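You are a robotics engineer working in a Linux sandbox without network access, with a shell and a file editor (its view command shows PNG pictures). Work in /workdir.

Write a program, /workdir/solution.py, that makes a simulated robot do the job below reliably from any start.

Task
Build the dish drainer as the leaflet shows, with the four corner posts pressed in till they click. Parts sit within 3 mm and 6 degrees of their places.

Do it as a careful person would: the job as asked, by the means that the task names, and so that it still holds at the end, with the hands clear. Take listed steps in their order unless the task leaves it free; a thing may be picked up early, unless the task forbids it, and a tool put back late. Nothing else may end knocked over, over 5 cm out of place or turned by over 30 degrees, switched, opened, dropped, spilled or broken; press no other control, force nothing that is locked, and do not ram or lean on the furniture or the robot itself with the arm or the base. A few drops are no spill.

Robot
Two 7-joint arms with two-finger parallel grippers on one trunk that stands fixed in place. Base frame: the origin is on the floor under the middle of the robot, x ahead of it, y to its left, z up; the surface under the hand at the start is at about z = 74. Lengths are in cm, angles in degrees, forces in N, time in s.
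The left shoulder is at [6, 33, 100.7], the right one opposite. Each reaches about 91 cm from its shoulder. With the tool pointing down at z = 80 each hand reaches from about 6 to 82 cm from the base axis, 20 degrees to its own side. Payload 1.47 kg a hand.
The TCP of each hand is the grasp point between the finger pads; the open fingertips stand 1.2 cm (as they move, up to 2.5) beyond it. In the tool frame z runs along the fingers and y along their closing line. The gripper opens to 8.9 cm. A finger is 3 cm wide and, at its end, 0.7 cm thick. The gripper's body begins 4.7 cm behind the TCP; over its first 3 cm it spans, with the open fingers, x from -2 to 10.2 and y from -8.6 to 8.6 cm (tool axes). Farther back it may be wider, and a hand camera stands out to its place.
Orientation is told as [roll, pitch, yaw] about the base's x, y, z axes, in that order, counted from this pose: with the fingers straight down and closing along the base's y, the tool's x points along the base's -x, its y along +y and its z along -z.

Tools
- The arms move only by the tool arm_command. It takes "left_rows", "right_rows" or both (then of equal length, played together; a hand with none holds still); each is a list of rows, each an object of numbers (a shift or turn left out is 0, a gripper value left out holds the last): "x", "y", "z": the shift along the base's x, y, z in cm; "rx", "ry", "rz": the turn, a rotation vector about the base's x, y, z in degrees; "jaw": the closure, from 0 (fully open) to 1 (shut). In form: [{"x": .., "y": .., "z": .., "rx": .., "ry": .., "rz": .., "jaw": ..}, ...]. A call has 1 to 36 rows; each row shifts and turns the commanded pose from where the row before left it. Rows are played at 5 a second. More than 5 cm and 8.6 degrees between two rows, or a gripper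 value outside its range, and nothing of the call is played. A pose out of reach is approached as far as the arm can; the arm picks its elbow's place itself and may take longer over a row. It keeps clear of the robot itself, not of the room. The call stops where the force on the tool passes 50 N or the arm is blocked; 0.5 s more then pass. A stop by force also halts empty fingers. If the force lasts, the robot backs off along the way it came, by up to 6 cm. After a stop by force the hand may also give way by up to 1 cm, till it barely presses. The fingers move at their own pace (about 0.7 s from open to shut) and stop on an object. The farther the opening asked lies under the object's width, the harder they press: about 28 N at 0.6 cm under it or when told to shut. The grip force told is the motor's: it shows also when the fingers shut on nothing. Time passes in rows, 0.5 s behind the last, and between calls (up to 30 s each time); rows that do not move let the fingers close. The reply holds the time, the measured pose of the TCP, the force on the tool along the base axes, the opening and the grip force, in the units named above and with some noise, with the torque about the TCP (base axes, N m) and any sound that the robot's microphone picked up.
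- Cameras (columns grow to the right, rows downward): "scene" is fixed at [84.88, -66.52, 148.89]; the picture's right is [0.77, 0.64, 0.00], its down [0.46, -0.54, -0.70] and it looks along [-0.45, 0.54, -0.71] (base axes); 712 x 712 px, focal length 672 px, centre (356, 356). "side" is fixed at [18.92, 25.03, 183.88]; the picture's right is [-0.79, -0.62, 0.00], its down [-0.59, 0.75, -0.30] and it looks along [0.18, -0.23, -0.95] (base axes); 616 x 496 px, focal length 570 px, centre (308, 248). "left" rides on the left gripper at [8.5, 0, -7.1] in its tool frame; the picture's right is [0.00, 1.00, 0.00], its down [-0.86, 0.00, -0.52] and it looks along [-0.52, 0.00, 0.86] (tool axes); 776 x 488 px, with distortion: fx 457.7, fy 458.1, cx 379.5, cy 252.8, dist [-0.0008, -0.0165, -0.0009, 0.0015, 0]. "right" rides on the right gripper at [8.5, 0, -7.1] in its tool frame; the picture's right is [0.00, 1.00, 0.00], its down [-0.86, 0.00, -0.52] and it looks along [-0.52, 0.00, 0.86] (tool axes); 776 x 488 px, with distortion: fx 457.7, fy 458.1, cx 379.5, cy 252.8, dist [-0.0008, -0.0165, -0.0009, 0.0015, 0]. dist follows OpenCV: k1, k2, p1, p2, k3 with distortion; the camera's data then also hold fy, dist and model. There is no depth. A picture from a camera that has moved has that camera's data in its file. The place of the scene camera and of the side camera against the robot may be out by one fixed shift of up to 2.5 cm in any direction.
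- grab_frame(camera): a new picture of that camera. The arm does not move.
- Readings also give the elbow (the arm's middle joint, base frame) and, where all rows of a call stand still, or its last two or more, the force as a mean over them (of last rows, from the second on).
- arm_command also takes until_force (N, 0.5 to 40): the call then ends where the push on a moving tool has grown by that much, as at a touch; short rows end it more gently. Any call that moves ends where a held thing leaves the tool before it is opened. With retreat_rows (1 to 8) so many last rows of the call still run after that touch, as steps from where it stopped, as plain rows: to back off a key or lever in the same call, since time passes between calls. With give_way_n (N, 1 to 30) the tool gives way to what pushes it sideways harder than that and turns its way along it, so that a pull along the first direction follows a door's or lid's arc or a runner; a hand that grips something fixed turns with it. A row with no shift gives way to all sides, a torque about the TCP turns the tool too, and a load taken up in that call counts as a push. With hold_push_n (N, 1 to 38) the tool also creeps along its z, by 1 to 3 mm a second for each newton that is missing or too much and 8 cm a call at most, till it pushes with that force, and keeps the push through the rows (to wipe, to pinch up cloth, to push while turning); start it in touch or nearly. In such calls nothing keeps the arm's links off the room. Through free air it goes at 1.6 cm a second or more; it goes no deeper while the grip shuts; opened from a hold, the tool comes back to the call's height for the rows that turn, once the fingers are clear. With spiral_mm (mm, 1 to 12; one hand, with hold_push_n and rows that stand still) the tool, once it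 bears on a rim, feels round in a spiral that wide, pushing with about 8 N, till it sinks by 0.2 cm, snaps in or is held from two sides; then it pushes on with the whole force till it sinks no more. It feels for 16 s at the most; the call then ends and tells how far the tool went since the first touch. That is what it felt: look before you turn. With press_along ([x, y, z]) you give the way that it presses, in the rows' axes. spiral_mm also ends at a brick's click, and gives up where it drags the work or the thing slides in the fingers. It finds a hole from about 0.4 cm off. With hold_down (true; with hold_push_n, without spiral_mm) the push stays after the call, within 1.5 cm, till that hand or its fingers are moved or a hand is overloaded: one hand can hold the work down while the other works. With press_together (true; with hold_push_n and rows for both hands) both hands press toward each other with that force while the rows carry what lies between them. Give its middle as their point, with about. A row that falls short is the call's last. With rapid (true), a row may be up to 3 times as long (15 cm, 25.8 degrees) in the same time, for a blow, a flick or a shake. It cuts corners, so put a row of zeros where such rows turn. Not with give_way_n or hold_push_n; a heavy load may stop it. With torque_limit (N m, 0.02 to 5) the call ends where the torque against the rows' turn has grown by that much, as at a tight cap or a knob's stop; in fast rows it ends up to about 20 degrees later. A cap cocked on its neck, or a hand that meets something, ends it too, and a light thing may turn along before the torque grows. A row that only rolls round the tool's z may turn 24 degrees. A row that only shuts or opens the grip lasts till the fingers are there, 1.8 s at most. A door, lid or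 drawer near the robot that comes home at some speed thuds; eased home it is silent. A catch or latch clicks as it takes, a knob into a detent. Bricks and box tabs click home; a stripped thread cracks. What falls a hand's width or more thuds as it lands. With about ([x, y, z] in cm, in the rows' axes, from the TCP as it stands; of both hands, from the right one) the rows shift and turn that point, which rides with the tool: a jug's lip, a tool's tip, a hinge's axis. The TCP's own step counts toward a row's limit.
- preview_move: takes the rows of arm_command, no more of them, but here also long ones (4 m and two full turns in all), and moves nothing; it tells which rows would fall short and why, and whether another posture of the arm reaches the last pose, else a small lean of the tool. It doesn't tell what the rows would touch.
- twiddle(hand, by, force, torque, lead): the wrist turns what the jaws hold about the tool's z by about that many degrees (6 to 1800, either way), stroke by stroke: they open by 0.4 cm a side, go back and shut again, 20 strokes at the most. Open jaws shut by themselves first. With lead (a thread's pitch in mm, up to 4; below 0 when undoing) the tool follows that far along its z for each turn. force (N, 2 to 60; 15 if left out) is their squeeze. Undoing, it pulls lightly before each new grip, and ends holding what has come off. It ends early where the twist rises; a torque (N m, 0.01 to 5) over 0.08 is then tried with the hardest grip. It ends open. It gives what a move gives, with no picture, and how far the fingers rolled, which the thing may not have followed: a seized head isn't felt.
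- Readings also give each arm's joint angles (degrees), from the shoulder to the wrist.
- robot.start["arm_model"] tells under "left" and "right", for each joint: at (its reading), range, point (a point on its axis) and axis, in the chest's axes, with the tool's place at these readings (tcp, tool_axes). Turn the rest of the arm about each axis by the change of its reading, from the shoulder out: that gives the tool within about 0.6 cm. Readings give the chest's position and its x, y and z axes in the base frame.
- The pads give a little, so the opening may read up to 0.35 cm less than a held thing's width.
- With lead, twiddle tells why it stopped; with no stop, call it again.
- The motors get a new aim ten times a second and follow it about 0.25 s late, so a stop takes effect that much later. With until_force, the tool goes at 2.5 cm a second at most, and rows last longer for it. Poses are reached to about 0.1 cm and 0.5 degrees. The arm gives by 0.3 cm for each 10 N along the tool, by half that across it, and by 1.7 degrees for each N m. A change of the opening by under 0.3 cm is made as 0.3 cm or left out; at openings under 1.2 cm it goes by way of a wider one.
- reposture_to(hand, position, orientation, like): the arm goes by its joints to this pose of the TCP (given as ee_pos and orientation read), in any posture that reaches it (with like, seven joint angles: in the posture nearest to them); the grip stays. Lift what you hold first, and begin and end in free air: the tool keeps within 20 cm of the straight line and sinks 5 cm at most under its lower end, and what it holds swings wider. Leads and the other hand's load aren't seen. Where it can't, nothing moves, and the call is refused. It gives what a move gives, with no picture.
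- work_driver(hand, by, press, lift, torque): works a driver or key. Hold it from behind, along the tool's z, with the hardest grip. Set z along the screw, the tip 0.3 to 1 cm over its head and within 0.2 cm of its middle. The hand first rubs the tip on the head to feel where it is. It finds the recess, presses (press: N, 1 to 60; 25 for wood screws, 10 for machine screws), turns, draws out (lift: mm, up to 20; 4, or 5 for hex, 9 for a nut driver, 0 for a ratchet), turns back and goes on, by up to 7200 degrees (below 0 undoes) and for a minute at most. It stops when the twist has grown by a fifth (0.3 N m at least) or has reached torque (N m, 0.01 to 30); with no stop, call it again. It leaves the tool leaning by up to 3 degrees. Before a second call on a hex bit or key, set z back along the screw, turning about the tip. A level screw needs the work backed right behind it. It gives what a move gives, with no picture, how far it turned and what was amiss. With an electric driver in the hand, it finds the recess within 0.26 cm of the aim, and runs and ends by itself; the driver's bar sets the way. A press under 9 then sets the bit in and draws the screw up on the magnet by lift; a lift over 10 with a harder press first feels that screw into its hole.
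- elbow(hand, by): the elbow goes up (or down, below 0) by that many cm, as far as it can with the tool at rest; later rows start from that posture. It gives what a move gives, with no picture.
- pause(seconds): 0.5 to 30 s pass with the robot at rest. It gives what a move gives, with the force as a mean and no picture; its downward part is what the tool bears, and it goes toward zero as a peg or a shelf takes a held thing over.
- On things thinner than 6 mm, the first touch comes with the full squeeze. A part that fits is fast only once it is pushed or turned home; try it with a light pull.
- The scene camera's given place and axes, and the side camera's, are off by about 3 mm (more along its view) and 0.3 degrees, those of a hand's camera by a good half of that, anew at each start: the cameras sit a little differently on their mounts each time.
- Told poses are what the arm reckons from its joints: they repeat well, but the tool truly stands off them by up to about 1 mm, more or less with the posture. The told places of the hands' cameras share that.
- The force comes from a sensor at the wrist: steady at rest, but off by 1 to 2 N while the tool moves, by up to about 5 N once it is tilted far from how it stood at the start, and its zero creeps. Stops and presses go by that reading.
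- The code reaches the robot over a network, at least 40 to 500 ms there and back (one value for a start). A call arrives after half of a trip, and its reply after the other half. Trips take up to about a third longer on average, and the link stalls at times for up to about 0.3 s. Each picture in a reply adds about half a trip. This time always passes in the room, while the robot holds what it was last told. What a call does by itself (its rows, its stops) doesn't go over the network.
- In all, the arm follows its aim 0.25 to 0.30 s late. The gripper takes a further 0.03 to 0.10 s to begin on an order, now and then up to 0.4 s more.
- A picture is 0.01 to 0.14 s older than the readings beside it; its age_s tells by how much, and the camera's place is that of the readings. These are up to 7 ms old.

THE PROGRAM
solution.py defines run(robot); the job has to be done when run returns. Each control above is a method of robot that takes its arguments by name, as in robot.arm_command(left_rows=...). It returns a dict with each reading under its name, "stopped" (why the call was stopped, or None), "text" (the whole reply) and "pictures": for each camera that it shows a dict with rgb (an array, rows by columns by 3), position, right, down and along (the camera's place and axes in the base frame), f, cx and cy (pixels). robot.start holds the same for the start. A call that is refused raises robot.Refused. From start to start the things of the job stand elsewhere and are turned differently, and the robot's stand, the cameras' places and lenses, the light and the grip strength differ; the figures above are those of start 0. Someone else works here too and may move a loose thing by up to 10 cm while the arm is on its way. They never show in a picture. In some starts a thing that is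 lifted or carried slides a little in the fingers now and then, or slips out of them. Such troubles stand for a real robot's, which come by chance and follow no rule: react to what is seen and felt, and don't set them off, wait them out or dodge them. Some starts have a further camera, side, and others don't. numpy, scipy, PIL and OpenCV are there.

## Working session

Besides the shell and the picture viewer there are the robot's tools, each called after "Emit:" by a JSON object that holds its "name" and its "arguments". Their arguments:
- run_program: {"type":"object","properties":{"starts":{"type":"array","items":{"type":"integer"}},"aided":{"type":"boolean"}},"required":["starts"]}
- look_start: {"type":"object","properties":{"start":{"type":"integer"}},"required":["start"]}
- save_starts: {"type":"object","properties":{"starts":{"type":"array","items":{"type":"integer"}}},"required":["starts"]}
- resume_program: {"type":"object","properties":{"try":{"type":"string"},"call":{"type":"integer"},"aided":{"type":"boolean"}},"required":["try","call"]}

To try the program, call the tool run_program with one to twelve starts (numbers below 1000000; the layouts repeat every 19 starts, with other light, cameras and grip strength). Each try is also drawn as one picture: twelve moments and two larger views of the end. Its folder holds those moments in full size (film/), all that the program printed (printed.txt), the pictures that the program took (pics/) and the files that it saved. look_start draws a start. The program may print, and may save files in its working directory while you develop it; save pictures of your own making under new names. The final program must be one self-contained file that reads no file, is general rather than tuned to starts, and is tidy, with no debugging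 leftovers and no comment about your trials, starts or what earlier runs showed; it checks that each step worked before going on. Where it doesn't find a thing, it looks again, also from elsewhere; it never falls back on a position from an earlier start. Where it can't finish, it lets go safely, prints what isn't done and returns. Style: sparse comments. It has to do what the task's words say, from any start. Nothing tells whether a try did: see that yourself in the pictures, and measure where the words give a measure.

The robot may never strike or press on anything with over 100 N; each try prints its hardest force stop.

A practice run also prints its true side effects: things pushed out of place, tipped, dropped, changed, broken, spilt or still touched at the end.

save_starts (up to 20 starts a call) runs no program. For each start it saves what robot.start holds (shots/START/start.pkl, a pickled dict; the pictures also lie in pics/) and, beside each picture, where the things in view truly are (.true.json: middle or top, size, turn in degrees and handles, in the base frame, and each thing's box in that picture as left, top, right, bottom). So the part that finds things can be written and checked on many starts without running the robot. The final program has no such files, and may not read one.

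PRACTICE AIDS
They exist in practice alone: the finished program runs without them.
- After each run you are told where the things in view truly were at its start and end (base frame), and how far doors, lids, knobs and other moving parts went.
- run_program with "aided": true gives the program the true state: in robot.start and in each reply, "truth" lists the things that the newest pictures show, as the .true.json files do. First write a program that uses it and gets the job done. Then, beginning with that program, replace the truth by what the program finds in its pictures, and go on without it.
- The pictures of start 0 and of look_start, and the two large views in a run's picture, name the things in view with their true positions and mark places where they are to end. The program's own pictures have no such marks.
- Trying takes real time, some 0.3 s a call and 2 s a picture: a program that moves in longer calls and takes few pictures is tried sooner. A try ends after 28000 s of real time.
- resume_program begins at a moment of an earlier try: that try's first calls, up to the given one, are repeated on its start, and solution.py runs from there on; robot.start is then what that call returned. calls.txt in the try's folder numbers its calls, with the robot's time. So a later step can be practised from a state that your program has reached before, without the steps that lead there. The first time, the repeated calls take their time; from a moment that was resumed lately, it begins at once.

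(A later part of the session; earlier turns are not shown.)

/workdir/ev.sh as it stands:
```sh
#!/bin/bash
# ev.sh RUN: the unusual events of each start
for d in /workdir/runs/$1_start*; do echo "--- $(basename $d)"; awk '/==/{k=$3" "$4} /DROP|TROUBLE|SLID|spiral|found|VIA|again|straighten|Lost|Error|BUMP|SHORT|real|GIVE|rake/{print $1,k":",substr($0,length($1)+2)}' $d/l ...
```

Emit:
{"name": "run_program", "arguments": {"starts": [29,47,48,60,73,57,58,59,61,62,63,64]}}

```text
start 29: the program ran to its end; ended at 1412 s after 607 calls; force stops 0; side effects: none; picture: runs/020_start29/film.png
truly, at the start (base frame, cm): drainer base middle [59.6, 11.1, 75.2], turned -94.0 degrees; hoop runner middle [63.3, 58.7, 74.8], turned -3.0 degrees; hoop runner middle [44.1, 45.9, 75.8], turned -110.0 degrees; plate hoop middle [65.0, 52.3, 79.4], turned -88.0 degrees; plate hoop middle [65.2, 48.3, 79.4], turned -88.0 degrees; plate hoop middle [65.3, 44.2, 79.4], turned -88.0 degrees; plate hoop middle [65.5, 40.1, 79.4], turned -88.0 degrees; plate hoop middle [65.6, 36.0, 79.4], turned -88.0 degrees; plate hoop middle [65.8, 31.9, 79.4], turned -88.0 degrees; side rail middle [58.0, -32.9, 75.7], turned -5.0 degrees; side rail middle [58.5, -28.1, 75.7], turned -5.0 degrees; cup peg middle [49.3, -14.2, 78.6], turned -95.0 degrees; cup peg middle [56.2, -14.9, 78.6], turned -95.0 degrees; cup peg middle [63.2, -15.6, 78.6], turned -95.0 degrees; cup peg middle [70.2, -16.2, 78.6], turned -95.0 degrees; cutlery holder middle [65.1, -22.3, 79.2], turned -95.0 degrees
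truly, at the end (base frame, cm): drainer base middle [59.5, 10.9, 75.2], turned -94.0 degrees; hoop runner middle [63.7, 13.8, 75.5], turned -94.0 degrees; hoop runner middle [55.7, 14.3, 75.5], turned 86.0 degrees; plate hoop middle [59.2, 7.9, 78.9], turned -94.0 degrees; plate hoop middle [59.4, 10.3, 78.9], turned -94.0 degrees; plate hoop middle [59.5, 12.8, 78.9], turned -94.0 degrees; plate hoop middle [59.8, 15.3, 78.9], turned -94.0 degrees; plate hoop middle [60.0, 17.8, 78.9], turned -94.0 degrees; plate hoop middle [60.2, 20.3, 78.9], turned -94.0 degrees; side rail middle [67.7, 10.2, 82.0], turned 86.0 degrees; side rail middle [51.3, 11.5, 82.0], turned 86.0 degrees; cup peg middle [68.0, 14.8, 84.7], turned -66.0 degrees; cup peg middle [67.3, 5.7, 84.7], turned -79.0 degrees; cup peg middle [51.7, 16.0, 84.7], turned 25.0 degrees; cup peg middle [51.0, 6.9, 84.7], turned 41.0 degrees; cutlery holder middle [58.8, 1.5, 78.9], turned -94.0 degrees
The drainer is built.

start 47: the program ran to its end; ended at 2026 s after 877 calls; force stops 0; side effects: none; picture: runs/020_start47/film.png
truly, at the start (base frame, cm): drainer base middle [65.3, -4.6, 75.2], turned -90.0 degrees; hoop runner middle [82.9, 29.7, 74.8], turned 88.0 degrees; hoop runner middle [51.6, 25.2, 75.8], turned -63.0 degrees; plate hoop middle [72.2, 35.9, 79.4], turned -89.0 degrees; plate hoop middle [72.3, 31.8, 79.4], turned -89.0 degrees; plate hoop middle [72.3, 27.7, 79.4], turned -89.0 degrees; plate hoop middle [72.4, 23.6, 79.4], turned -89.0 degrees; plate hoop middle [72.4, 19.5, 79.4], turned -89.0 degrees; plate hoop middle [72.5, 15.4, 79.4], turned -89.0 degrees; side rail middle [63.1, -48.6, 75.7], turned 2.0 degrees; side rail middle [63.0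, -43.8, 75.7], turned 2.0 degrees; cup peg middle [52.0, -31.3, 78.6], turned -88.0 degrees; cup peg middle [59.0, -31.1, 78.6], turned -88.0 degrees; cup peg middle [66.0, -30.8, 78.6], turned -88.0 degrees; cup peg middle [73.0, -30.6, 78.6], turned -88.0 degrees; cutlery holder middle [76.1, -37.9, 79.2], turned -83.0 degrees
truly, at the end (base frame, cm): drainer base middle [65.2, -4.7, 75.2], turned -91.0 degrees; hoop runner middle [69.2, -1.6, 75.5], turned 89.0 degrees; hoop runner middle [61.2, -1.4, 75.5], turned -91.0 degrees; plate hoop middle [65.3, 2.2, 78.9], turned -91.0 degrees; plate hoop middle [65.2, -5.3, 78.9], turned -91.0 degrees; plate hoop middle [65.3, 4.7, 78.9], turned -91.0 degrees; plate hoop middle [65.1, -7.8, 78.9], turned -91.0 degrees; plate hoop middle [65.2, -2.8, 78.9], turned -91.0 degrees; plate hoop middle [65.3, -0.3, 78.9], turned -91.0 degrees; side rail middle [73.4, -4.8, 82.0], turned 89.0 degrees; side rail middle [57.0, -4.6, 82.0], turned 89.0 degrees; cup peg middle [57.1, -0.1, 84.7], turned 59.0 degrees; cup peg middle [56.9, -9.0, 84.7], turned 59.0 degrees; cup peg middle [73.5, -0.3, 84.7], turned -50.0 degrees; cup peg middle [73.4, -9.3, 84.7], turned -16.0 degrees; cutlery holder middle [65.0, -14.1, 78.9], turned -91.0 degrees
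The drainer is built.

start 48: the program ran to its end; ended at 624 s after 235 calls; force stops 0; side effects: none; picture: runs/020_start48/film.png
truly, at the start (base frame, cm): drainer base middle [59.6, 11.1, 75.2], turned -94.0 degrees; hoop runner middle [63.3, 58.7, 74.8], turned -3.0 degrees; hoop runner middle [44.1, 45.9, 75.8], turned -110.0 degrees; plate hoop middle [65.0, 52.3, 79.4], turned -88.0 degrees; plate hoop middle [65.2, 48.3, 79.4], turned -88.0 degrees; plate hoop middle [65.3, 44.2, 79.4], turned -88.0 degrees; plate hoop middle [65.5, 40.1, 79.4], turned -88.0 degrees; plate hoop middle [65.6, 36.0, 79.4], turned -88.0 degrees; plate hoop middle [65.8, 31.9, 79.4], turned -88.0 degrees; side rail middle [58.0, -32.9, 75.7], turned -5.0 degrees; side rail middle [58.5, -28.1, 75.7], turned -5.0 degrees; cup peg middle [49.3, -14.2, 78.6], turned -95.0 degrees; cup peg middle [56.2, -14.9, 78.6], turned -95.0 degrees; cup peg middle [63.2, -15.6, 78.6], turned -95.0 degrees; cup peg middle [70.2, -16.2, 78.6], turned -95.0 degrees; cutlery holder middle [65.1, -22.3, 79.2], turned -95.0 degrees
truly, at the end (base frame, cm): drainer base middle [59.6, 11.1, 75.2], turned -94.0 degrees; hoop runner middle [63.8, 14.0, 75.5], turned -94.0 degrees; hoop runner middle [55.8, 14.5, 75.5], turned 86.0 degrees; plate hoop middle [59.6, 10.5, 78.9], turned -94.0 degrees; plate hoop middle [59.8, 13.0, 78.9], turned -94.0 degrees; plate hoop middle [59.8, 15.5, 78.9], turned -94.0 degrees; plate hoop middle [60.1, 18.0, 78.9], turned -94.0 degrees; plate hoop middle [73.4, 25.3, 75.5], turned -9.0 degrees; plate hoop middle [60.2, 20.5, 78.9], turned -94.0 degrees; side rail middle [58.0, -32.9, 75.7], turned -5.0 degrees; side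 rail middle [58.5, -28.1, 75.7], turned -5.0 degrees; cup peg middle [49.3, -14.2, 78.6], turned -95.0 degrees; cup peg middle [56.2, -14.9, 78.6], turned -95.0 degrees; cup peg middle [63.2, -15.6, 78.6], turned -95.0 degrees; cup peg middle [70.2, -16.2, 78.6], turned -95.0 degrees; cutlery holder middle [65.1, -22.3, 79.2], turned -95.0 degrees
Stopped: no hoop can be gripped and brought to its place
Not done: 1 of 6 hoops not fitted; 1 of 1 holders not fitted; 1 of 1 dividers not fitted; 4 of 4 posts not fitted; 2 of 2 rails not fitted; 4 of 4 pegs not fitted

start 60: the program ran to its end; ended at 688 s after 337 calls; force stops 0; side effects: none; picture: runs/020_start60/film.png
truly, at the start (base frame, cm): drainer base middle [57.1, -1.1, 75.2], turned -90.0 degrees; hoop runner middle [46.2, 24.3, 75.8], turned -102.0 degrees; hoop runner middle [37.4, 29.8, 75.0], turned 97.0 degrees; plate hoop middle [62.2, 39.2, 79.4], turned -86.0 degrees; plate hoop middle [62.4, 35.1, 79.4], turned -86.0 degrees; plate hoop middle [62.7, 31.0, 79.4], turned -86.0 degrees; plate hoop middle [63.0, 26.9, 79.4], turned -86.0 degrees; plate hoop middle [63.2, 22.8, 79.4], turned -86.0 degrees; plate hoop middle [63.5, 18.7, 79.4], turned -86.0 degrees; side rail middle [54.3, -46.4, 75.7], turned -1.0 degrees; side rail middle [54.4, -41.6, 75.7], turned -1.0 degrees; cup peg middle [44.2, -28.5, 78.6], turned -91.0 degrees; cup peg middle [51.2, -28.7, 78.6], turned -91.0 degrees; cup peg middle [58.2, -28.8, 78.6], turned -91.0 degrees; cup peg middle [65.2, -28.9, 78.6], turned -91.0 degrees; cutlery holder middle [60.6, -35.4, 79.2], turned -91.0 degrees
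truly, at the end (base frame, cm): drainer base middle [57.0, -1.2, 75.2], turned -90.0 degrees; hoop runner middle [53.0, 2.0, 75.5], turned -89.0 degrees; hoop runner middle [61.0, 2.0, 75.5], turned -89.0 degrees; plate hoop middle [57.0, -4.3, 78.9], turned -89.0 degrees; plate hoop middle [57.0, -1.8, 78.9], turned -89.0 degrees; plate hoop middle [57.1, 0.7, 78.9], turned -89.0 degrees; plate hoop middle [56.9, 3.3, 78.9], turned -90.0 degrees; plate hoop middle [56.9, 5.7, 78.9], turned -89.0 degrees; plate hoop middle [56.9, 8.2, 78.9], turned -90.0 degrees; side rail middle [54.3, -46.4, 75.7], turned -1.0 degrees; side rail middle [54.4, -41.6, 75.7], turned -1.0 degrees; cup peg middle [44.2, -28.5, 78.6], turned -91.0 degrees; cup peg middle [51.2, -28.7, 78.6], turned -91.0 degrees; cup peg middle [58.2, -28.8, 78.6], turned -91.0 degrees; cup peg middle [65.2, -29.0, 78.6], turned -91.0 degrees; cutlery holder middle [57.0, -10.6, 78.9], turned -90.0 degrees
Stopped: no divider can be gripped and brought to its place
Not done: 1 of 1 dividers not fitted; 4 of 4 posts not fitted; 2 of 2 rails not fitted; 4 of 4 pegs not fitted

start 73: the program ran to its end; ended at 1848 s after 962 calls; force stops 0; side effects: pressed on wallx+ with the arm or base; picture: runs/020_start73/film.png
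truly, at the start (base frame, cm): drainer base middle [44.8, -9.2, 75.2], turned -89.0 degrees; hoop runner middle [48.8, 37.6, 75.0], turned 1.0 degrees; hoop runner middle [24.5, 28.1, 75.0], turned 84.0 degrees; plate hoop middle [49.7, 31.7, 79.4], turned -95.0 degrees; plate hoop middle [49.3, 27.7, 79.4], turned -95.0 degrees; plate hoop middle [49.0, 23.6, 79.4], turned -95.0 degrees; plate hoop middle [48.7, 19.5, 79.4], turned -95.0 degrees; plate hoop middle [48.3, 15.4, 79.4], turned -95.0 degrees; plate hoop middle [48.0, 11.3, 79.4], turned -95.0 degrees; side rail middle [43.5, -52.4, 75.7], turned 0.0 degrees; side rail middle [43.5, -47.6, 75.7], turned 0.0 degrees; cup peg middle [33.0, -34.7, 78.6], turned -90.0 degrees; cup peg middle [40.0, -34.7, 78.6], turned -90.0 degrees; cup peg middle [47.0, -34.7, 78.6], turned -90.0 degrees; cup peg middle [54.0, -34.7, 78.6], turned -90.0 degrees; cutlery holder middle [41.2, -58.1, 78.2], turned 102.0 degrees
truly, at the end (base frame, cm): drainer base middle [44.8, -9.2, 75.2], turned -89.0 degrees; hoop runner middle [40.8, -6.1, 75.5], turned 91.0 degrees; hoop runner middle [48.8, -6.0, 75.5], turned 91.0 degrees; plate hoop middle [44.9, -9.8, 78.9], turned -89.0 degrees; plate hoop middle [44.8, -7.2, 78.9], turned -89.0 degrees; plate hoop middle [44.8, -4.8, 78.9], turned -89.0 degrees; plate hoop middle [44.8, -2.3, 78.9], turned -89.0 degrees; plate hoop middle [48.6, 6.3, 75.8], turned 133.0 degrees; plate hoop middle [44.7, 0.2, 78.9], turned -90.0 degrees; side rail middle [43.5, -52.4, 75.7], turned 0.0 degrees; side rail middle [43.5, -47.6, 75.7], turned 0.0 degrees; cup peg middle [33.0, -34.7, 78.6], turned -90.0 degrees; cup peg middle [40.0, -34.7, 78.6], turned -90.0 degrees; cup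 peg middle [47.0, -34.7, 78.6], turned -90.0 degrees; cup peg middle [54.0, -34.7, 78.6], turned -90.0 degrees; cutlery holder middle [41.2, -58.1, 78.2], turned 102.0 degrees
Stopped: no hoop can be gripped and brought to its place
Not done: 1 of 6 hoops not fitted; 1 of 1 holders not fitted; 1 of 1 dividers not fitted; 4 of 4 posts not fitted; 2 of 2 rails not fitted; 4 of 4 pegs not fitted

start 57: the program ran to its end; ended at 1140 s after 588 calls; force stops 0; side effects: none; picture: runs/020_start57/film.png
truly, at the start (base frame, cm): drainer base middle [49.5, -2.0, 75.2], turned -91.0 degrees; hoop runner middle [53.4, 44.5, 75.4], turned -157.0 degrees; hoop runner middle [39.9, 25.9, 75.8], turned -117.0 degrees; plate hoop middle [55.4, 38.2, 79.4], turned -91.0 degrees; plate hoop middle [55.3, 34.1, 79.4], turned -91.0 degrees; plate hoop middle [55.3, 30.0, 79.4], turned -91.0 degrees; plate hoop middle [55.2, 25.9, 79.4], turned -91.0 degrees; plate hoop middle [55.1, 21.8, 79.4], turned -91.0 degrees; plate hoop middle [55.0, 17.7, 79.4], turned -91.0 degrees; side rail middle [48.1, -47.0, 75.7], turned -2.0 degrees; side rail middle [48.3, -42.2, 75.7], turned -2.0 degrees; cup peg middle [38.1, -29.0, 78.6], turned -92.0 degrees; cup peg middle [45.1, -29.2, 78.6], turned -92.0 degrees; cup peg middle [52.1, -29.4, 78.6], turned -92.0 degrees; cup peg middle [59.1, -29.6, 78.6], turned -92.0 degrees; cutlery holder middle [54.4, -36.0, 79.2], turned -92.0 degrees
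truly, at the end (base frame, cm): drainer base middle [49.4, -2.2, 75.2], turned -91.0 degrees; hoop runner middle [45.5, 1.1, 75.5], turned 89.0 degrees; hoop runner middle [53.5, 0.9, 75.5], turned 89.0 degrees; plate hoop middle [49.4, -5.2, 78.9], turned -91.0 degrees; plate hoop middle [49.5, -2.7, 78.9], turned -91.0 degrees; plate hoop middle [49.5, -0.2, 78.9], turned -91.0 degrees; plate hoop middle [49.5, 2.3, 78.9], turned -91.0 degrees; plate hoop middle [49.5, 4.7, 78.9], turned -91.0 degrees; plate hoop middle [49.7, 7.3, 78.9], turned -91.0 degrees; side rail middle [48.3, -46.9, 75.7], turned -1.0 degrees; side rail middle [48.5, -42.1, 75.7], turned -1.0 degrees; cup peg middle [38.2, -28.9, 78.6], turned -91.0 degrees; cup peg middle [45.2, -29.1, 78.6], turned -91.0 degrees; cup peg middle [52.2, -29.2, 78.6], turned -91.0 degrees; cup peg middle [59.2, -29.4, 78.6], turned -91.0 degrees; cutlery holder middle [49.2, -11.5, 78.9], turned -91.0 degrees
Stopped: no post can be gripped and brought to its place
Not done: 1 of 4 posts not fitted; 2 of 2 rails not fitted; 4 of 4 pegs not fitted

start 58: the program ran to its end; ended at 1221 s after 590 calls; force stops 0; side effects: none; picture: runs/020_start58/film.png
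truly, at the start (base frame, cm): drainer base middle [49.9, 1.3, 75.2], turned -87.0 degrees; hoop runner middle [53.1, 50.2, 75.3], turned -48.0 degrees; hoop runner middle [38.6, 38.1, 75.8], turned -114.0 degrees; plate hoop middle [56.8, 41.2, 79.4], turned -97.0 degrees; plate hoop middle [56.3, 37.1, 79.4], turned -97.0 degrees; plate hoop middle [55.8, 33.0, 79.4], turned -97.0 degrees; plate hoop middle [55.3, 29.0, 79.4], turned -97.0 degrees; plate hoop middle [54.8, 24.9, 79.4], turned -97.0 degrees; plate hoop middle [54.4, 20.8, 79.4], turned -97.0 degrees; side rail middle [48.5, -42.4, 75.7], turned 0.0 degrees; side rail middle [48.5, -37.6, 75.7], turned 0.0 degrees; cup peg middle [38.0, -24.7, 78.6], turned -90.0 degrees; cup peg middle [45.0, -24.7, 78.6], turned -90.0 degrees; cup peg middle [52.0, -24.7, 78.6], turned -90.0 degrees; cup peg middle [59.0, -24.7, 78.6], turned -90.0 degrees; cutlery holder middle [49.5, -50.8, 78.2], turned -158.0 degrees
truly, at the end (base frame, cm): drainer base middle [49.8, 1.1, 75.2], turned -88.0 degrees; hoop runner middle [45.8, 4.2, 75.5], turned -88.0 degrees; hoop runner middle [53.7, 4.5, 75.5], turned 92.0 degrees; plate hoop middle [50.1, -1.9, 78.9], turned -88.0 degrees; plate hoop middle [49.9, 0.5, 78.9], turned -88.0 degrees; plate hoop middle [49.8, 3.0, 78.9], turned -88.0 degrees; plate hoop middle [49.7, 5.6, 78.9], turned -88.0 degrees; plate hoop middle [49.6, 8.1, 78.9], turned -88.0 degrees; plate hoop middle [49.5, 10.6, 78.9], turned -87.0 degrees; side rail middle [58.1, 1.5, 82.0], turned 92.0 degrees; side rail middle [41.6, 0.7, 82.0], turned 92.0 degrees; cup peg middle [41.5, 5.2, 84.7], turned -77.0 degrees; cup peg middle [41.8, -3.8, 84.7], turned 47.0 degrees; cup peg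 middle [57.9, 6.0, 84.7], turned 47.0 degrees; cup peg middle [58.3, -3.1, 84.7], turned 62.0 degrees; cutlery holder middle [50.3, -8.3, 78.9], turned -88.0 degrees
The drainer is built.

start 59: the program ran to its end; ended at 1113 s after 558 calls; force stops 0; side effects: none; picture: runs/020_start59/film.png
truly, at the start (base frame, cm): drainer base middle [48.7, -8.1, 75.2], turned -91.0 degrees; hoop runner middle [48.7, 27.6, 75.8], turned -88.0 degrees; hoop runner middle [60.6, 36.4, 74.8], turned 4.0 degrees; plate hoop middle [56.5, 31.5, 79.4], turned -90.0 degrees; plate hoop middle [56.5, 27.4, 79.4], turned -90.0 degrees; plate hoop middle [56.5, 23.3, 79.4], turned -90.0 degrees; plate hoop middle [56.5, 19.2, 79.4], turned -90.0 degrees; plate hoop middle [56.5, 15.1, 79.4], turned -90.0 degrees; plate hoop middle [56.5, 11.0, 79.4], turned -90.0 degrees; side rail middle [49.5, -52.1, 75.7], turned 6.0 degrees; side rail middle [49.0, -47.4, 75.7], turned 6.0 degrees; cup peg middle [37.2, -35.7, 78.6], turned -84.0 degrees; cup peg middle [44.1, -34.9, 78.6], turned -84.0 degrees; cup peg middle [51.1, -34.2, 78.6], turned -84.0 degrees; cup peg middle [58.0, -33.4, 78.6], turned -84.0 degrees; cutlery holder middle [54.3, -40.4, 79.2], turned -84.0 degrees
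truly, at the end (base frame, cm): drainer base middle [48.6, -8.3, 75.2], turned -91.0 degrees; hoop runner middle [52.7, -5.1, 75.5], turned -91.0 degrees; hoop runner middle [44.7, -5.0, 75.5], turned -91.0 degrees; plate hoop middle [48.6, -11.3, 78.9], turned -91.0 degrees; plate hoop middle [48.7, -8.8, 78.9], turned -91.0 degrees; plate hoop middle [48.7, -6.3, 78.9], turned -91.0 degrees; plate hoop middle [48.8, -3.9, 78.9], turned -91.0 degrees; plate hoop middle [48.8, -1.4, 78.9], turned -91.0 degrees; plate hoop middle [48.8, 1.1, 78.9], turned -90.0 degrees; side rail middle [56.9, -8.4, 82.0], turned 89.0 degrees; side rail middle [40.5, -8.2, 82.0], turned 89.0 degrees; cup peg middle [40.5, -3.7, 84.7], turned 74.0 degrees; cup peg middle [40.5, -12.7, 84.7], turned 85.0 degrees; cup peg middle [57.0, -3.9, 84.7], turned 74.0 degrees; cup peg middle [56.9, -12.8, 84.7], turned 75.0 degrees; cutlery holder middle [48.6, -17.7, 78.9], turned -91.0 degrees
The drainer is built.

start 61: the program ran to its end; ended at 792 s after 398 calls; force stops 0; side effects: none; picture: runs/020_start61/film.png
truly, at the start (base frame, cm): drainer base middle [62.8, 0.3, 75.2], turned -91.0 degrees; hoop runner middle [55.1, 34.8, 75.8], turned -88.0 degrees; hoop runner middle [42.3, 33.8, 75.5], turned -70.0 degrees; plate hoop middle [66.2, 45.4, 79.4], turned -88.0 degrees; plate hoop middle [66.3, 41.3, 79.4], turned -88.0 degrees; plate hoop middle [66.5, 37.2, 79.4], turned -88.0 degrees; plate hoop middle [66.6, 33.1, 79.4], turned -88.0 degrees; plate hoop middle [66.8, 29.0, 79.4], turned -88.0 degrees; plate hoop middle [66.9, 24.9, 79.4], turned -88.0 degrees; side rail middle [58.5, -42.4, 75.7], turned 0.0 degrees; side rail middle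 [58.5, -37.6, 75.7], turned 0.0 degrees; cup peg middle [48.0, -24.7, 78.6], turned -90.0 degrees; cup peg middle [55.0, -24.7, 78.6], turned -90.0 degrees; cup peg middle [62.0, -24.7, 78.6], turned -90.0 degrees; cup peg middle [69.0, -24.7, 78.6], turned -90.0 degrees; cutlery holder middle [58.5, -49.8, 78.2], turned 124.0 degrees
truly, at the end (base frame, cm): drainer base middle [62.7, 0.2, 75.2], turned -91.0 degrees; hoop runner middle [58.8, 3.5, 75.5], turned -91.0 degrees; hoop runner middle [66.8, 3.4, 75.5], turned -91.0 degrees; plate hoop middle [62.8, -2.8, 78.9], turned -91.0 degrees; plate hoop middle [62.8, -0.3, 78.9], turned -91.0 degrees; plate hoop middle [62.9, 2.2, 78.9], turned -91.0 degrees; plate hoop middle [62.8, 4.6, 78.9], turned -91.0 degrees; plate hoop middle [62.9, 7.1, 78.9], turned -91.0 degrees; plate hoop middle [62.9, 9.7, 78.9], turned -91.0 degrees; side rail middle [54.6, 0.4, 82.0], turned 89.0 degrees; side rail middle [57.2, -27.6, 75.9], turned -1.0 degrees; cup peg middle [48.0, -24.7, 78.6], turned -90.0 degrees; cup peg middle [55.0, -24.7, 78.6], turned -90.0 degrees; cup peg middle [62.0, -24.7, 78.6], turned -90.0 degrees; cup peg middle [69.0, -24.7, 78.6], turned -90.0 degrees; cutlery holder middle [62.5, -9.2, 78.9], turned 89.0 degrees
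Stopped: no rail can be gripped and brought to its place
Not done: 1 of 2 rails not fitted; 4 of 4 pegs not fitted

start 62: the program ran to its end; ended at 1158 s after 629 calls; force stops 0; side effects: none; picture: runs/020_start62/film.png
truly, at the start (base frame, cm): drainer base middle [44.7, 1.5, 75.2], turned -88.0 degrees; hoop runner middle [62.1, 33.2, 74.8], turned 98.0 degrees; hoop runner middle [25.6, 14.9, 74.8], turned -86.0 degrees; plate hoop middle [51.5, 41.5, 79.4], turned -90.0 degrees; plate hoop middle [51.5, 37.4, 79.4], turned -90.0 degrees; plate hoop middle [51.5, 33.3, 79.4], turned -90.0 degrees; plate hoop middle [51.5, 29.2, 79.4], turned -90.0 degrees; plate hoop middle [51.5, 25.1, 79.4], turned -90.0 degrees; plate hoop middle [51.5, 21.0, 79.4], turned -90.0 degrees; side rail middle [45.8, -42.9, 75.7], turned 3.0 degrees; side rail middle [45.5, -38.1, 75.7], turned 3.0 degrees; cup peg middle [34.2, -25.9, 78.6], turned -87.0 degrees; cup peg middle [41.2, -25.5, 78.6], turned -87.0 degrees; cup peg middle [48.2, -25.0, 78.6], turned -87.0 degrees; cup peg middle [55.2, -24.6, 78.6], turned -87.0 degrees; cutlery holder middle [51.1, -31.4, 79.2], turned -87.0 degrees
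truly, at the end (base frame, cm): drainer base middle [44.6, 1.3, 75.2], turned -88.0 degrees; hoop runner middle [40.6, 4.3, 75.5], turned -88.0 degrees; hoop runner middle [48.6, 4.6, 75.5], turned -88.0 degrees; plate hoop middle [44.8, -1.7, 78.9], turned -88.0 degrees; plate hoop middle [44.7, 0.7, 78.9], turned -88.0 degrees; plate hoop middle [44.6, 3.3, 78.9], turned -88.0 degrees; plate hoop middle [44.6, 5.8, 78.9], turned -88.0 degrees; plate hoop middle [44.5, 8.2, 78.9], turned -88.0 degrees; plate hoop middle [44.4, 10.8, 78.9], turned -88.0 degrees; side rail middle [52.9, 1.6, 82.0], turned 92.0 degrees; side rail middle [36.4, 1.1, 82.0], turned 92.0 degrees; cup peg middle [36.3, 5.6, 84.7], turned 46.0 degrees; cup peg middle [36.6, -3.4, 84.7], turned 62.0 degrees; cup peg middle [52.8, 6.0, 84.7], turned 55.0 degrees; cup peg middle [53.0, -2.9, 84.7], turned 62.0 degrees; cutlery holder middle [44.9, -8.2, 78.9], turned -88.0 degrees
The drainer is built.

start 63: the program ran to its end; ended at 445 s after 130 calls; force stops 0; side effects: none; picture: runs/020_start63/film.png
truly, at the start (base frame, cm): drainer base middle [48.5, -2.3, 75.2], turned -92.0 degrees; hoop runner middle [44.3, 44.2, 75.2], turned 8.0 degrees; hoop runner middle [65.2, 38.7, 74.8], turned -91.0 degrees; plate hoop middle [54.8, 37.5, 79.4], turned -95.0 degrees; plate hoop middle [54.4, 33.4, 79.4], turned -95.0 degrees; plate hoop middle [54.1, 29.3, 79.4], turned -95.0 degrees; plate hoop middle [53.8, 25.2, 79.4], turned -95.0 degrees; plate hoop middle [53.4, 21.1, 79.4], turned -95.0 degrees; plate hoop middle [53.1, 17.0, 79.4], turned -95.0 degrees; side rail middle [48.5, -47.4, 75.7], turned 0.0 degrees; side rail middle [48.5, -42.6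, 75.7], turned 0.0 degrees; cup peg middle [38.0, -29.7, 78.6], turned -90.0 degrees; cup peg middle [45.0, -29.7, 78.6], turned -90.0 degrees; cup peg middle [52.0, -29.7, 78.6], turned -90.0 degrees; cup peg middle [59.0, -29.7, 78.6], turned -90.0 degrees; cutlery holder middle [66.0, -32.0, 78.8], turned 156.0 degrees
truly, at the end (base frame, cm): drainer base middle [48.5, -2.3, 75.2], turned -92.0 degrees; hoop runner middle [44.3, 44.2, 75.2], turned 8.0 degrees; hoop runner middle [65.2, 38.7, 74.8], turned -91.0 degrees; plate hoop middle [54.8, 37.5, 79.4], turned -95.0 degrees; plate hoop middle [54.4, 33.4, 79.4], turned -95.0 degrees; plate hoop middle [54.1, 29.3, 79.4], turned -95.0 degrees; plate hoop middle [53.8, 25.2, 79.4], turned -95.0 degrees; plate hoop middle [53.4, 21.1, 79.4], turned -95.0 degrees; plate hoop middle [53.1, 17.0, 79.4], turned -95.0 degrees; side rail middle [48.5, -47.4, 75.7], turned 0.0 degrees; side rail middle [48.5, -42.6, 75.7], turned 0.0 degrees; cup peg middle [38.0, -29.7, 78.6], turned -90.0 degrees; cup peg middle [45.0, -29.7, 78.6], turned -90.0 degrees; cup peg middle [52.0, -29.7, 78.6], turned -90.0 degrees; cup peg middle [59.0, -29.7, 78.6], turned -90.0 degrees; cutlery holder middle [66.0, -32.0, 78.8], turned 156.0 degrees
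Stopped: a runner is not to be found
Not done: 2 of 2 runners not fitted; 6 of 6 hoops not fitted; 1 of 1 holders not fitted; 1 of 1 dividers not fitted; 4 of 4 posts not fitted; 2 of 2 rails not fitted; 4 of 4 pegs not fitted

start 64: the program ran to its end; ended at 1373 s after 692 calls; force stops 0; side effects: none; picture: runs/020_start64/film.png
truly, at the start (base frame, cm): drainer base middle [56.7, 7.9, 75.2], turned -89.0 degrees; hoop runner middle [71.4, 42.0, 74.8], turned -90.0 degrees; hoop runner middle [44.7, 38.3, 75.8], turned 112.0 degrees; plate hoop middle [63.3, 48.4, 79.4], turned -103.0 degrees; plate hoop middle [62.4, 44.4, 79.4], turned -103.0 degrees; plate hoop middle [61.5, 40.4, 79.4], turned -103.0 degrees; plate hoop middle [60.6, 36.4, 79.4], turned -103.0 degrees; plate hoop middle [59.7, 32.4, 79.4], turned -103.0 degrees; plate hoop middle [58.8, 28.4, 79.4], turned -103.0 degrees; side rail middle [54.7, -36.8, 75.7], turned -2.0 degrees; side rail middle [54.9, -32.0, 75.7], turned -2.0 degrees; cup peg middle [44.7, -18.8, 78.6], turned -92.0 degrees; cup peg middle [51.7, -19.0, 78.6], turned -92.0 degrees; cup peg middle [58.7, -19.2, 78.6], turned -92.0 degrees; cup peg middle [65.7, -19.4, 78.6], turned -92.0 degrees; cutlery holder middle [57.4, -44.4, 78.2], turned 178.0 degrees
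truly, at the end (base frame, cm): drainer base middle [56.7, 7.7, 75.2], turned -88.0 degrees; hoop runner middle [52.6, 10.7, 75.5], turned 91.0 degrees; hoop runner middle [60.6, 10.9, 75.5], turned 91.0 degrees; plate hoop middle [56.7, 4.6, 78.9], turned -88.0 degrees; plate hoop middle [56.7, 7.1, 78.9], turned -88.0 degrees; plate hoop middle [56.6, 9.6, 78.9], turned -88.0 degrees; plate hoop middle [56.6, 12.1, 78.9], turned -88.0 degrees; plate hoop middle [56.5, 14.6, 78.9], turned 91.0 degrees; plate hoop middle [56.4, 17.1, 78.9], turned -89.0 degrees; side rail middle [64.9, 7.9, 82.0], turned -88.0 degrees; side rail middle [48.5, 7.5, 82.0], turned 92.0 degrees; cup peg middle [64.8, 12.3, 84.7], turned -59.0 degrees; cup peg middle [48.3, 12.0, 84.7], turned 47.0 degrees; cup peg middle [48.6, 3.0, 84.7], turned 57.0 degrees; cup peg middle [65.1, 3.4, 84.7], turned -59.0 degrees; cutlery holder middle [56.9, -1.8, 78.9], turned 92.0 degrees
The drainer is built.
```

```bash
cd /workdir; ./ev.sh 020 "straighten\|real\|SLID" | cut -c1-125 | awk '/^---/{n=0} n++<26'
```

```text
--- 020_start29
87 hoop left: DROP hoop 0 (65.80 31.86 81.79)
89 hoop left: TROUBLE dropped <65.72 31.86 85.86|180.0 .1 2.3> 0
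98 hoop left: found hoop (65.76 31.86 75.00) .66 <65.82 31.85 75.25|-1.7 -1.8 92.4>
304 post left: DROP post 0 (56.68 -9.50 82.07)
308 post left: TROUBLE the post has slipped out <68.46 22.48 86.49|179.9 .1 -79.3> .79
313 post left: TROUBLE the post has slipped out <56.69 -9.65 87.05|-179.9 .1 -95.4> .79
315 post left: TROUBLE the post has slipped out <49.67 -8.96 87.09|-179.9 -.2 -50.5> .79
317 post left: SHORT stopped stopped in row 16 (left hand): the held thing left the tool; the commanded pose is now the <50.5
327 post left: found post (50.60 35.52 75.00) .55 <68.74 44.10 78.01|-179.6 89.0 -88.1>
334 post left: found post (68.64 48.08 77.94) .39 <71.17 43.49 75.70|87.8 90.0 0>
342 post left: found post (54.24 25.97 75.00) .52 <50.27 36.09 74.80|0 0 38.4>
349 post left: found post (50.27 36.09 78.78) .54 <50.31 36.08 74.80|0 0 39.9>
356 post left: found post (54.24 52.97 75.00) .55 <50.28 36.06 74.80|0 0 41.6>
363 post left: found post (50.28 36.06 78.78) .54 <50.29 36.11 74.80|0 0 45.2>
371 post left: found post (54.24 -4.03 75.00) .41 <62.60 -29.87 76.82|-165.0 89.1 -170.7>
378 post left: found post (66.56 -30.26 76.76) .24 <63.72 -30.08 77.61|119.1 88.9 113.6>
385 post left: found post (54.24 -31.03 75.00) .52 <55.09 -3.25 76.37|166.2 87.7 163.5>
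393 post left: found post (59.06 -3.44 76.21) .36 <50.78 7.66 77.18|174.5 81.5 74.3>
--- 020_start47
72 runner left: found runner (82.73 29.85 75.00) .78 <82.80 29.70 74.00|0 0 87.6>
232 holder right: DROP holder .60 (69.48 -23.54 90.10)
234 holder right: TROUBLE dropped <69.33 -23.55 93.41|-179.8 -11.8 7.1> 0
242 holder right: found holder (69.47 -23.52 75.00) .66 <68.32 -15.30 79.42|165.8 76.6 81.4>
242 holder right: == holder right 14.44 <-1.36 0 2.60|180.0 -90.0 0> <48.00 -5.25 84.95|0 45.0 90.0> VIA
275 holder left: TROUBLE the holder is no longer where it was <45.01 4.72 93.03|122.6 -15.6 20.9> 5.92
284 holder left: TROUBLE the holder is no longer where it was <45.28 4.76 93.10|122.6 -14.2 20.3> 5.92
300 holder left: found holder (69.94 -42.13 75.00) .71 <69.59 -42.26 79.11|177.8 78.0 -97.5>
300 holder right: == holder right 14.32 <-1.36 0 2.60|180.0 -90.0 0> <48.00 -5.25 84.95|0 45.0 90.0> VIA
341 holder left: TROUBLE the holder does not show in its place <64.13 -14.18 88.30|-179.6 40.0 -179.5> 5.83
352 holder left: found holder (65.16 -14.01 75.00) .53 <69.49 -14.16 79.09|89.1 .1 -90.4>
360 holder left: found holder (65.29 -14.14 79.16) .54 <69.54 -14.13 79.22|91.5 1.2 -90.0>
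367 holder left: found holder (60.21 -19.56 75.00) .58 <60.90 -14.06 78.95|90.0 0 89.3>
374 holder left: found holder (65.10 -14.11 78.95) .51 <69.58 -14.06 79.26|91.6 1.5 -89.5>
383 holder left: found holder (60.21 10.44 75.00) .43 <65.12 -14.10 74.72|0 0 -91.4>
391 holder left: found holder (65.12 -14.10 78.92) .53 <69.59 -14.15 79.27|91.6 .6 -89.9>
398 holder left: found holder (60.21 -46.56 75.00) .62 <74.74 -67.74 76.68|-24.3 82.4 -23.3>
405 holder left: found holder (78.90 -67.65 77.18) .31 <78.58 -65.33 76.15|81.2 -5.9 4.0>
413 holder left: found holder (60.21 37.44 75.00) .37 <47.64 29.89 79.29|94.3 4.9 -.5>
434 holder left: found holder (47.58 25.71 78.97) .15 <53.61 17.73 78.78|-130.5 87.3 140.9>
434 holder left: == holder left 2.58 <0 4.49 3.08|180.0 66.0 90.0> <48.00 .69 86.18|-45.0 0 180.0> VIA
451 holder right: TROUBLE the holder is no longer where it was <47.90 -8.04 94.84|179.3 -45.1 90.4> 6.67
466 holder right: TROUBLE the holder is no longer where it was <47.84 -7.36 96.50|-179.7 24.3 -91.6> 6.67
480 holder right: found holder (57.40 19.46 75.00) .61 <57.39 29.38 79.23|90.0 0 -.4>
487 holder right: found holder (57.37 25.18 79.23) .60 <57.38 29.36 79.23|90.0 0 -.5>
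--- 020_start48
103 hoop left: DROP hoop .90 (60.68 19.81 89.92)
105 hoop left: TROUBLE dropped <60.66 19.84 94.04|179.9 .1 2.1> 0
113 hoop left: found hoop (60.67 19.83 75.00) .56 <74.14 29.52 76.14|-107.1 78.0 155.5>
120 hoop left: found hoop (73.55 25.26 75.88) .78 <74.06 29.55 75.49|-89.5 72.5 171.6>
127 hoop left: found hoop (73.40 25.29 75.00) .81 <74.06 29.55 75.48|-88.6 72.4 172.6>
154 hoop left: found hoop (73.41 25.30 75.00) .80 <74.09 29.55 75.52|-89.4 72.3 171.6>
181 hoop left: found hoop (73.42 25.30 75.00) .80 <74.06 29.56 75.49|-89.0 72.5 172.3>
207 hoop left: found hoop (73.41 25.30 75.00) .80 <74.10 29.54 75.66|-93.7 72.0 167.6>
234 hoop left: found hoop (73.43 25.29 75.00) .80 <74.07 29.56 75.49|-88.9 72.4 172.3>
--- 020_start57
146 hoop left: DROP hoop 0 (55.35 29.91 81.11)
232 divider right: DROP divider .60 (45.96 -21.14 90.87)
234 divider right: TROUBLE dropped <45.74 -21.17 95.12|-177.1 -.2 -91.7> 0
242 divider right: found divider (45.96 -21.15 75.00) .60 <45.37 -15.50 76.26|84.3 -2.7 -45.1>
254 divider right: found divider (41.89 -18.94 76.75) .59 <45.33 -15.48 76.27|84.2 -2.8 -44.8>
261 divider right: found divider (44.61 -17.04 75.00) .63 <45.35 -15.49 76.19|84.2 -2.4 -45.3>
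273 divider right: found divider (41.85 -18.92 76.69) .58 <45.33 -15.47 76.22|83.9 -3.4 -44.8>
280 divider right: found divider (44.61 -44.04 75.00) .56 <38.17 -21.69 76.46|82.4 1.6 121.6>
291 divider right: found divider (42.32 -19.12 77.11) .58 <45.34 -15.48 76.24|84.2 -2.8 -44.9>
299 divider right: found divider (44.61 12.96 75.00) .54 <40.64 39.08 75.15|90.0 0 87.7>
308 divider right: found divider (45.56 38.89 75.15) .47 <40.93 38.95 74.14|87.5 13.6 89.2>
315 divider right: found divider (44.61 39.96 75.00) .41 <40.26 13.19 75.15|90.0 0 88.9>
322 divider right: found divider (45.19 13.10 75.15) .43 <32.70 17.34 75.15|90.0 0 88.5>
322 divider right: == divider right .21 <0 2.53 4.31|180.0 82.0 90.0> <48.00 2.46 96.30|135.0 0 0> VIA
395 divider left: spiral 8.09
396 divider left: TROUBLE the divider would not go in <49.30 -11.90 92.30|-179.4 4.0 -89.9> .28
418 divider left: found divider (40.16 22.26 75.00) .68 <40.18 22.84 84.85|180.0 0 -89.7>
434 divider left: found divider (40.18 22.84 79.92) .69 <40.16 22.84 84.85|180.0 0 -90.3>
553 post right: DROP post 0 (59.17 -24.31 82.22)
557 post right: TROUBLE the post has slipped out <57.35 -14.54 86.51|-179.8 .2 -46.0> .80
559 post right: TROUBLE the post has slipped out <59.16 -24.31 87.20|-179.9 0 -46.5> .80
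561 post right: TROUBLE the post has slipped out <52.12 -24.15 87.05|-179.9 0 -46.5> .80
573 post right: found post (48.16 -40.78 75.00) .66 <53.58 -32.80 75.70|-164.4 90.0 0>
580 post right: found post (49.75 -31.73 75.00) .63 <53.54 -32.79 75.70|-164.6 90.0 0>
587 post right: found post (49.71 -31.74 75.70) .61 <53.54 -32.78 75.70|-164.8 90.0 0>
--- 020_start58
78 runner left: DROP runner .90 (46.47 8.84 81.28)
80 runner left: TROUBLE dropped <46.53 9.00 83.27|176.3 -3.3 -48.2> 0
88 runner left: found runner (46.46 8.87 75.00) .84 <46.15 8.55 75.79|19.2 -4.8 124.4>
385 rail right: DROP rail 0 (48.56 -37.51 78.46)
387 rail right: TROUBLE dropped <48.62 -37.52 80.46|-179.8 -.1 0> 0
396 rail right: found rail (48.55 -37.51 75.00) .85 <48.56 -37.55 75.00|0 0 -.3>
458 peg right: DROP peg .30 (39.07 -15.72 88.58)
460 peg right: TROUBLE dropped <39.09 -15.73 91.04|179.9 .1 -45.1> 0
473 peg right: found peg (39.10 -15.75 75.00) .72 <36.26 -12.24 74.65|22.9 90.0 0>
473 peg left: == peg left 1.30 <-2.32 0 .88|0 -78.0 180.0> <48.00 2.98 89.23|-45.0 0 180.0> VIA
--- 020_start59
176 hoop left: DROP hoop 0 (56.45 23.23 82.59)
178 hoop left: TROUBLE dropped <56.43 23.23 86.74|-179.8 -.3 .1> 0
187 hoop left: found hoop (56.46 23.24 75.00) .71 <56.42 23.18 75.22|1.0 2.1 90.0>
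486 peg right: DROP peg .90 (40.76 -14.88 88.69)
--- 020_start60
55 runner left: == runner left 2.23 <0 1.92 .80|-90.0 0 180.0> <48.00 -1.11 85.04|-135.0 0 0> VIA
212 hoop left: DROP hoop .60 (59.20 13.10 84.00)
214 hoop left: TROUBLE dropped <59.17 13.13 88.19|180.0 -.1 3.7> 0
222 hoop left: found hoop (59.23 13.13 75.00) .85 <63.88 7.40 76.44|135.1 72.0 -165.0>
222 hoop left: == hoop left 1.01 <-2.33 4.00 1.97|180.0 -90.0 0> <48.00 2.50 88.29|0 -45.0 90.0> VIA
319 divider right: DROP divider .60 (53.18 -20.39 90.97)
321 divider right: TROUBLE dropped <52.95 -20.40 95.24|-176.9 .1 -91.1> 0
329 divider right: found divider (53.18 -20.40 75.00) .74 <51.97 -18.05 74.15|90.0 0 -97.1>
336 divider right: found divider (47.09 -17.44 75.00) .75 <51.98 -18.04 74.15|90.0 0 -97.0>
--- 020_start61
279 post right: DROP post 0 (69.06 -19.36 81.14)
348 rail right: DROP rail .30 (57.35 -26.26 85.39)
350 rail right: TROUBLE dropped <57.36 -26.28 87.30|180.0 .1 .1> 0
358 rail right: found rail (57.33 -26.28 75.00) .76 <57.23 -26.85 75.90|90.0 0 -.9>
365 rail right: found rail (57.22 -27.55 75.00) .77 <57.22 -26.86 75.90|90.0 0 -.9>
397 rail right: found rail (57.21 -27.56 75.00) .76 <57.23 -26.85 75.90|90.0 0 -.9>
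--- 020_start62
60 : found runner (32.59 21.51 75.00) .78 <25.57 14.94 74.00|0 0 93.7>
259 divider right: DROP divider .90 (44.19 -10.68 91.05)
261 divider right: TROUBLE dropped <43.97 -10.64 95.23|-177.0 0 -87.0> 0
269 divider right: found divider (44.19 -10.70 75.00) .73 <40.15 -11.54 76.29|83.0 7.2 23.6>
269 divider left: == divider left 0 <0 2.34 5.85|90.0 -90.0 0> <44.59 -2.73 96.31|-135.0 0 0> VIA
355 post right: TROUBLE the post is no longer where it was <41.05 -20.27 86.37|-179.9 0 -41.7> 3.07
370 post right: found post (40.85 -20.25 75.00) .66 <40.99 -20.21 75.29|1.3 -5.9 .1>
440 post right: DROP post .30 (54.36 -16.74 83.82)
442 post right: TROUBLE dropped <54.31 -16.71 85.88|-179.9 -.1 -41.5> 0
450 post right: found post (54.36 -16.75 75.00) .77 <54.33 -16.81 74.80|0 0 1.4>
577 peg right: DROP peg .90 (52.29 2.88 88.67)
--- 020_start63
53 : found runner (36.35 17.52 75.00) .28 <57.18 1.88 77.01|89.3 .4 87.4>
60 : found runner (43.35 12.52 75.00) .43 <50.06 -15.22 74.80|.5 .7 177.7>
68 : found runner (50.05 -15.21 75.60) .45 <46.52 -25.77 78.00|88.8 -.1 .1>
76 : found runner (43.35 39.52 75.00) .69 <36.26 16.27 73.17|-13.2 .2 -5.1>
98 : found runner (36.28 16.45 73.95) .34 <36.54 16.33 73.17|-7.8 .1 -4.8>
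106 : found runner (43.35 -17.48 75.00) .51 <45.59 -44.51 77.56|85.6 -1.0 .9>
113 : found runner (45.60 -45.31 77.62) .38 <32.54 -40.99 75.68|105.7 .6 90.2>
122 : found runner (43.35 -44.48 75.00) .41 <46.60 -18.81 77.38|79.5 2.6 175.8>
129 : found runner (46.65 -18.02 77.53) .35 <46.95 -17.55 75.72|90.0 0 177.9>
--- 020_start64
108 hoop left: DROP hoop .90 (56.94 16.54 89.93)
110 hoop left: TROUBLE dropped <56.90 16.54 93.98|-179.8 .1 -12.6> 0
118 hoop left: found hoop (56.94 16.55 75.00) .60 <43.29 -.54 74.57|-1.2 77.0 59.0>
126 hoop left: found hoop (45.38 3.10 75.54) .85 <44.62 -.98 74.57|-21.7 76.5 60.1>
126 hoop right: == hoop right 0 <-2.33 4.00 4.05|180.0 -90.0 0> <48.00 .95 83.17|0 45.0 90.0> VIA
267 holder right: DROP holder .60 (57.23 -18.68 90.15)
269 holder right: TROUBLE dropped <57.24 -18.64 93.22|179.8 .2 -91.8> 0
277 holder right: found holder (57.23 -18.67 75.00) .70 <59.12 -26.39 79.23|90.0 0 -81.6>
277 holder right: == holder right .81 <0 4.07 2.60|90.0 90.0 0> <48.00 1.03 87.07|-45.0 0 0> VIA
480 rail right: DROP rail .90 (63.81 3.63 86.80)
482 rail right: TROUBLE dropped <63.53 3.57 89.08|-179.9 -12.0 -1.5> 0
490 rail right: found rail (63.81 3.57 75.00) .50 <56.61 -11.94 75.90|90.0 0 178.5>
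498 rail right: found rail (56.63 -11.25 75.90) .61 <56.24 -12.21 74.67|112.2 0 178.5>
505 rail right: found rail (51.51 -7.00 75.00) .76 <62.36 2.12 77.16|89.0 -3.5 177.3>
505 rail right: == rail right 2.85 <-7.71 2.28 .70|-90.0 0 168.0> <48.00 4.49 90.86|135.0 0 0> VIA
566 rail left: found rail (48.55 7.45 75.00) .72 <39.74 12.24 77.57|2.6 -21.4 41.1>
--- 020_start73
53 runner left: == runner left 4.30 <.39 2.87 .80|-90.0 0 168.0> <44.81 -5.29 85.04|-135.0 0 0> VIA
79 runner left: BUMP <24.52 29.09 82.56|179.5 -11.7 -95.9> <24.57 28.54 77.87|180.0 -12.0 -96.3>
79 runner left: TROUBLE the fingers met something <24.52 29.09 82.56|179.5 -11.7 -95.9> 3.29
113 runner left: found runner (24.53 28.16 75.00) .69 <23.73 28.20 75.00|90.0 0 83.7>
141 runner left: found runner (24.52 28.11 75.00) .65 <23.72 28.17 75.00|90.0 0 83.7>
163 runner left: found runner (39.81 32.56 75.00) .66 <23.75 28.25 75.00|90.0 0 83.7>
196 runner left: found runner (24.55 28.16 75.00) .65 <23.75 28.19 75.00|90.0 0 83.7>
220 runner left: found runner (39.81 5.56 75.00) .70 <23.85 28.19 75.00|90.0 0 83.8>
255 runner left: found runner (24.65 28.11 75.00) .64 <23.73 28.18 75.00|90.0 0 83.7>
285 runner left: found runner (39.81 -24.44 75.00) .44 <45.15 -49.59 77.85|85.7 -5.2 4.3>
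292 runner left: found runner (45.21 -50.39 77.91) .31 <45.25 -50.03 78.54|87.4 -1.7 .8>
299 runner left: found runner (39.81 -51.44 75.00) .48 <46.77 -23.73 76.05|13.7 -1.9 -1.0>
306 runner left: found runner (46.75 -23.92 76.82) .23 <46.64 -23.58 76.67|-3.3 -1.4 .7>
306 runner left: == runner left 3.07 <5.28 2.62 .80|90.0 0 0> <44.81 -5.29 85.04|-135.0 0 0> VIA
321 runner left: BUMP <24.48 33.58 81.12|-178.7 .4 84.6> <25.14 33.34 77.62|180.0 0 83.6>
321 runner left: TROUBLE the fingers met something <24.48 33.58 81.12|-178.7 .4 84.6> 3.25
361 runner left: found runner (24.55 28.10 75.00) .67 <23.75 28.20 75.00|90.0 0 83.7>
387 runner left: found runner (24.54 28.12 75.00) .67 <23.73 28.16 75.00|90.0 0 83.6>
387 runner left: == runner left 4.39 <.39 2.17 .80|-90.0 0 168.0> <44.81 -5.29 85.04|-135.0 0 0> VIA
408 runner left: BUMP <24.23 29.08 82.79|179.0 -11.5 -95.4> <24.55 28.50 77.17|180.0 -12.0 -96.2>
408 runner left: TROUBLE the fingers met something <24.23 29.08 82.79|179.0 -11.5 -95.4> 2.45
442 runner left: found runner (24.51 28.11 75.00) .68 <23.73 28.21 75.00|90.0 0 83.7>
475 runner left: found runner (24.52 28.12 75.00) .64 <23.73 28.17 75.00|90.0 0 83.7>
498 runner left: found runner (39.81 32.56 75.00) .65 <23.75 28.25 75.00|90.0 0 83.7>
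531 runner left: found runner (24.55 28.17 75.00) .65 <23.72 28.18 75.00|90.0 0 83.7>
```

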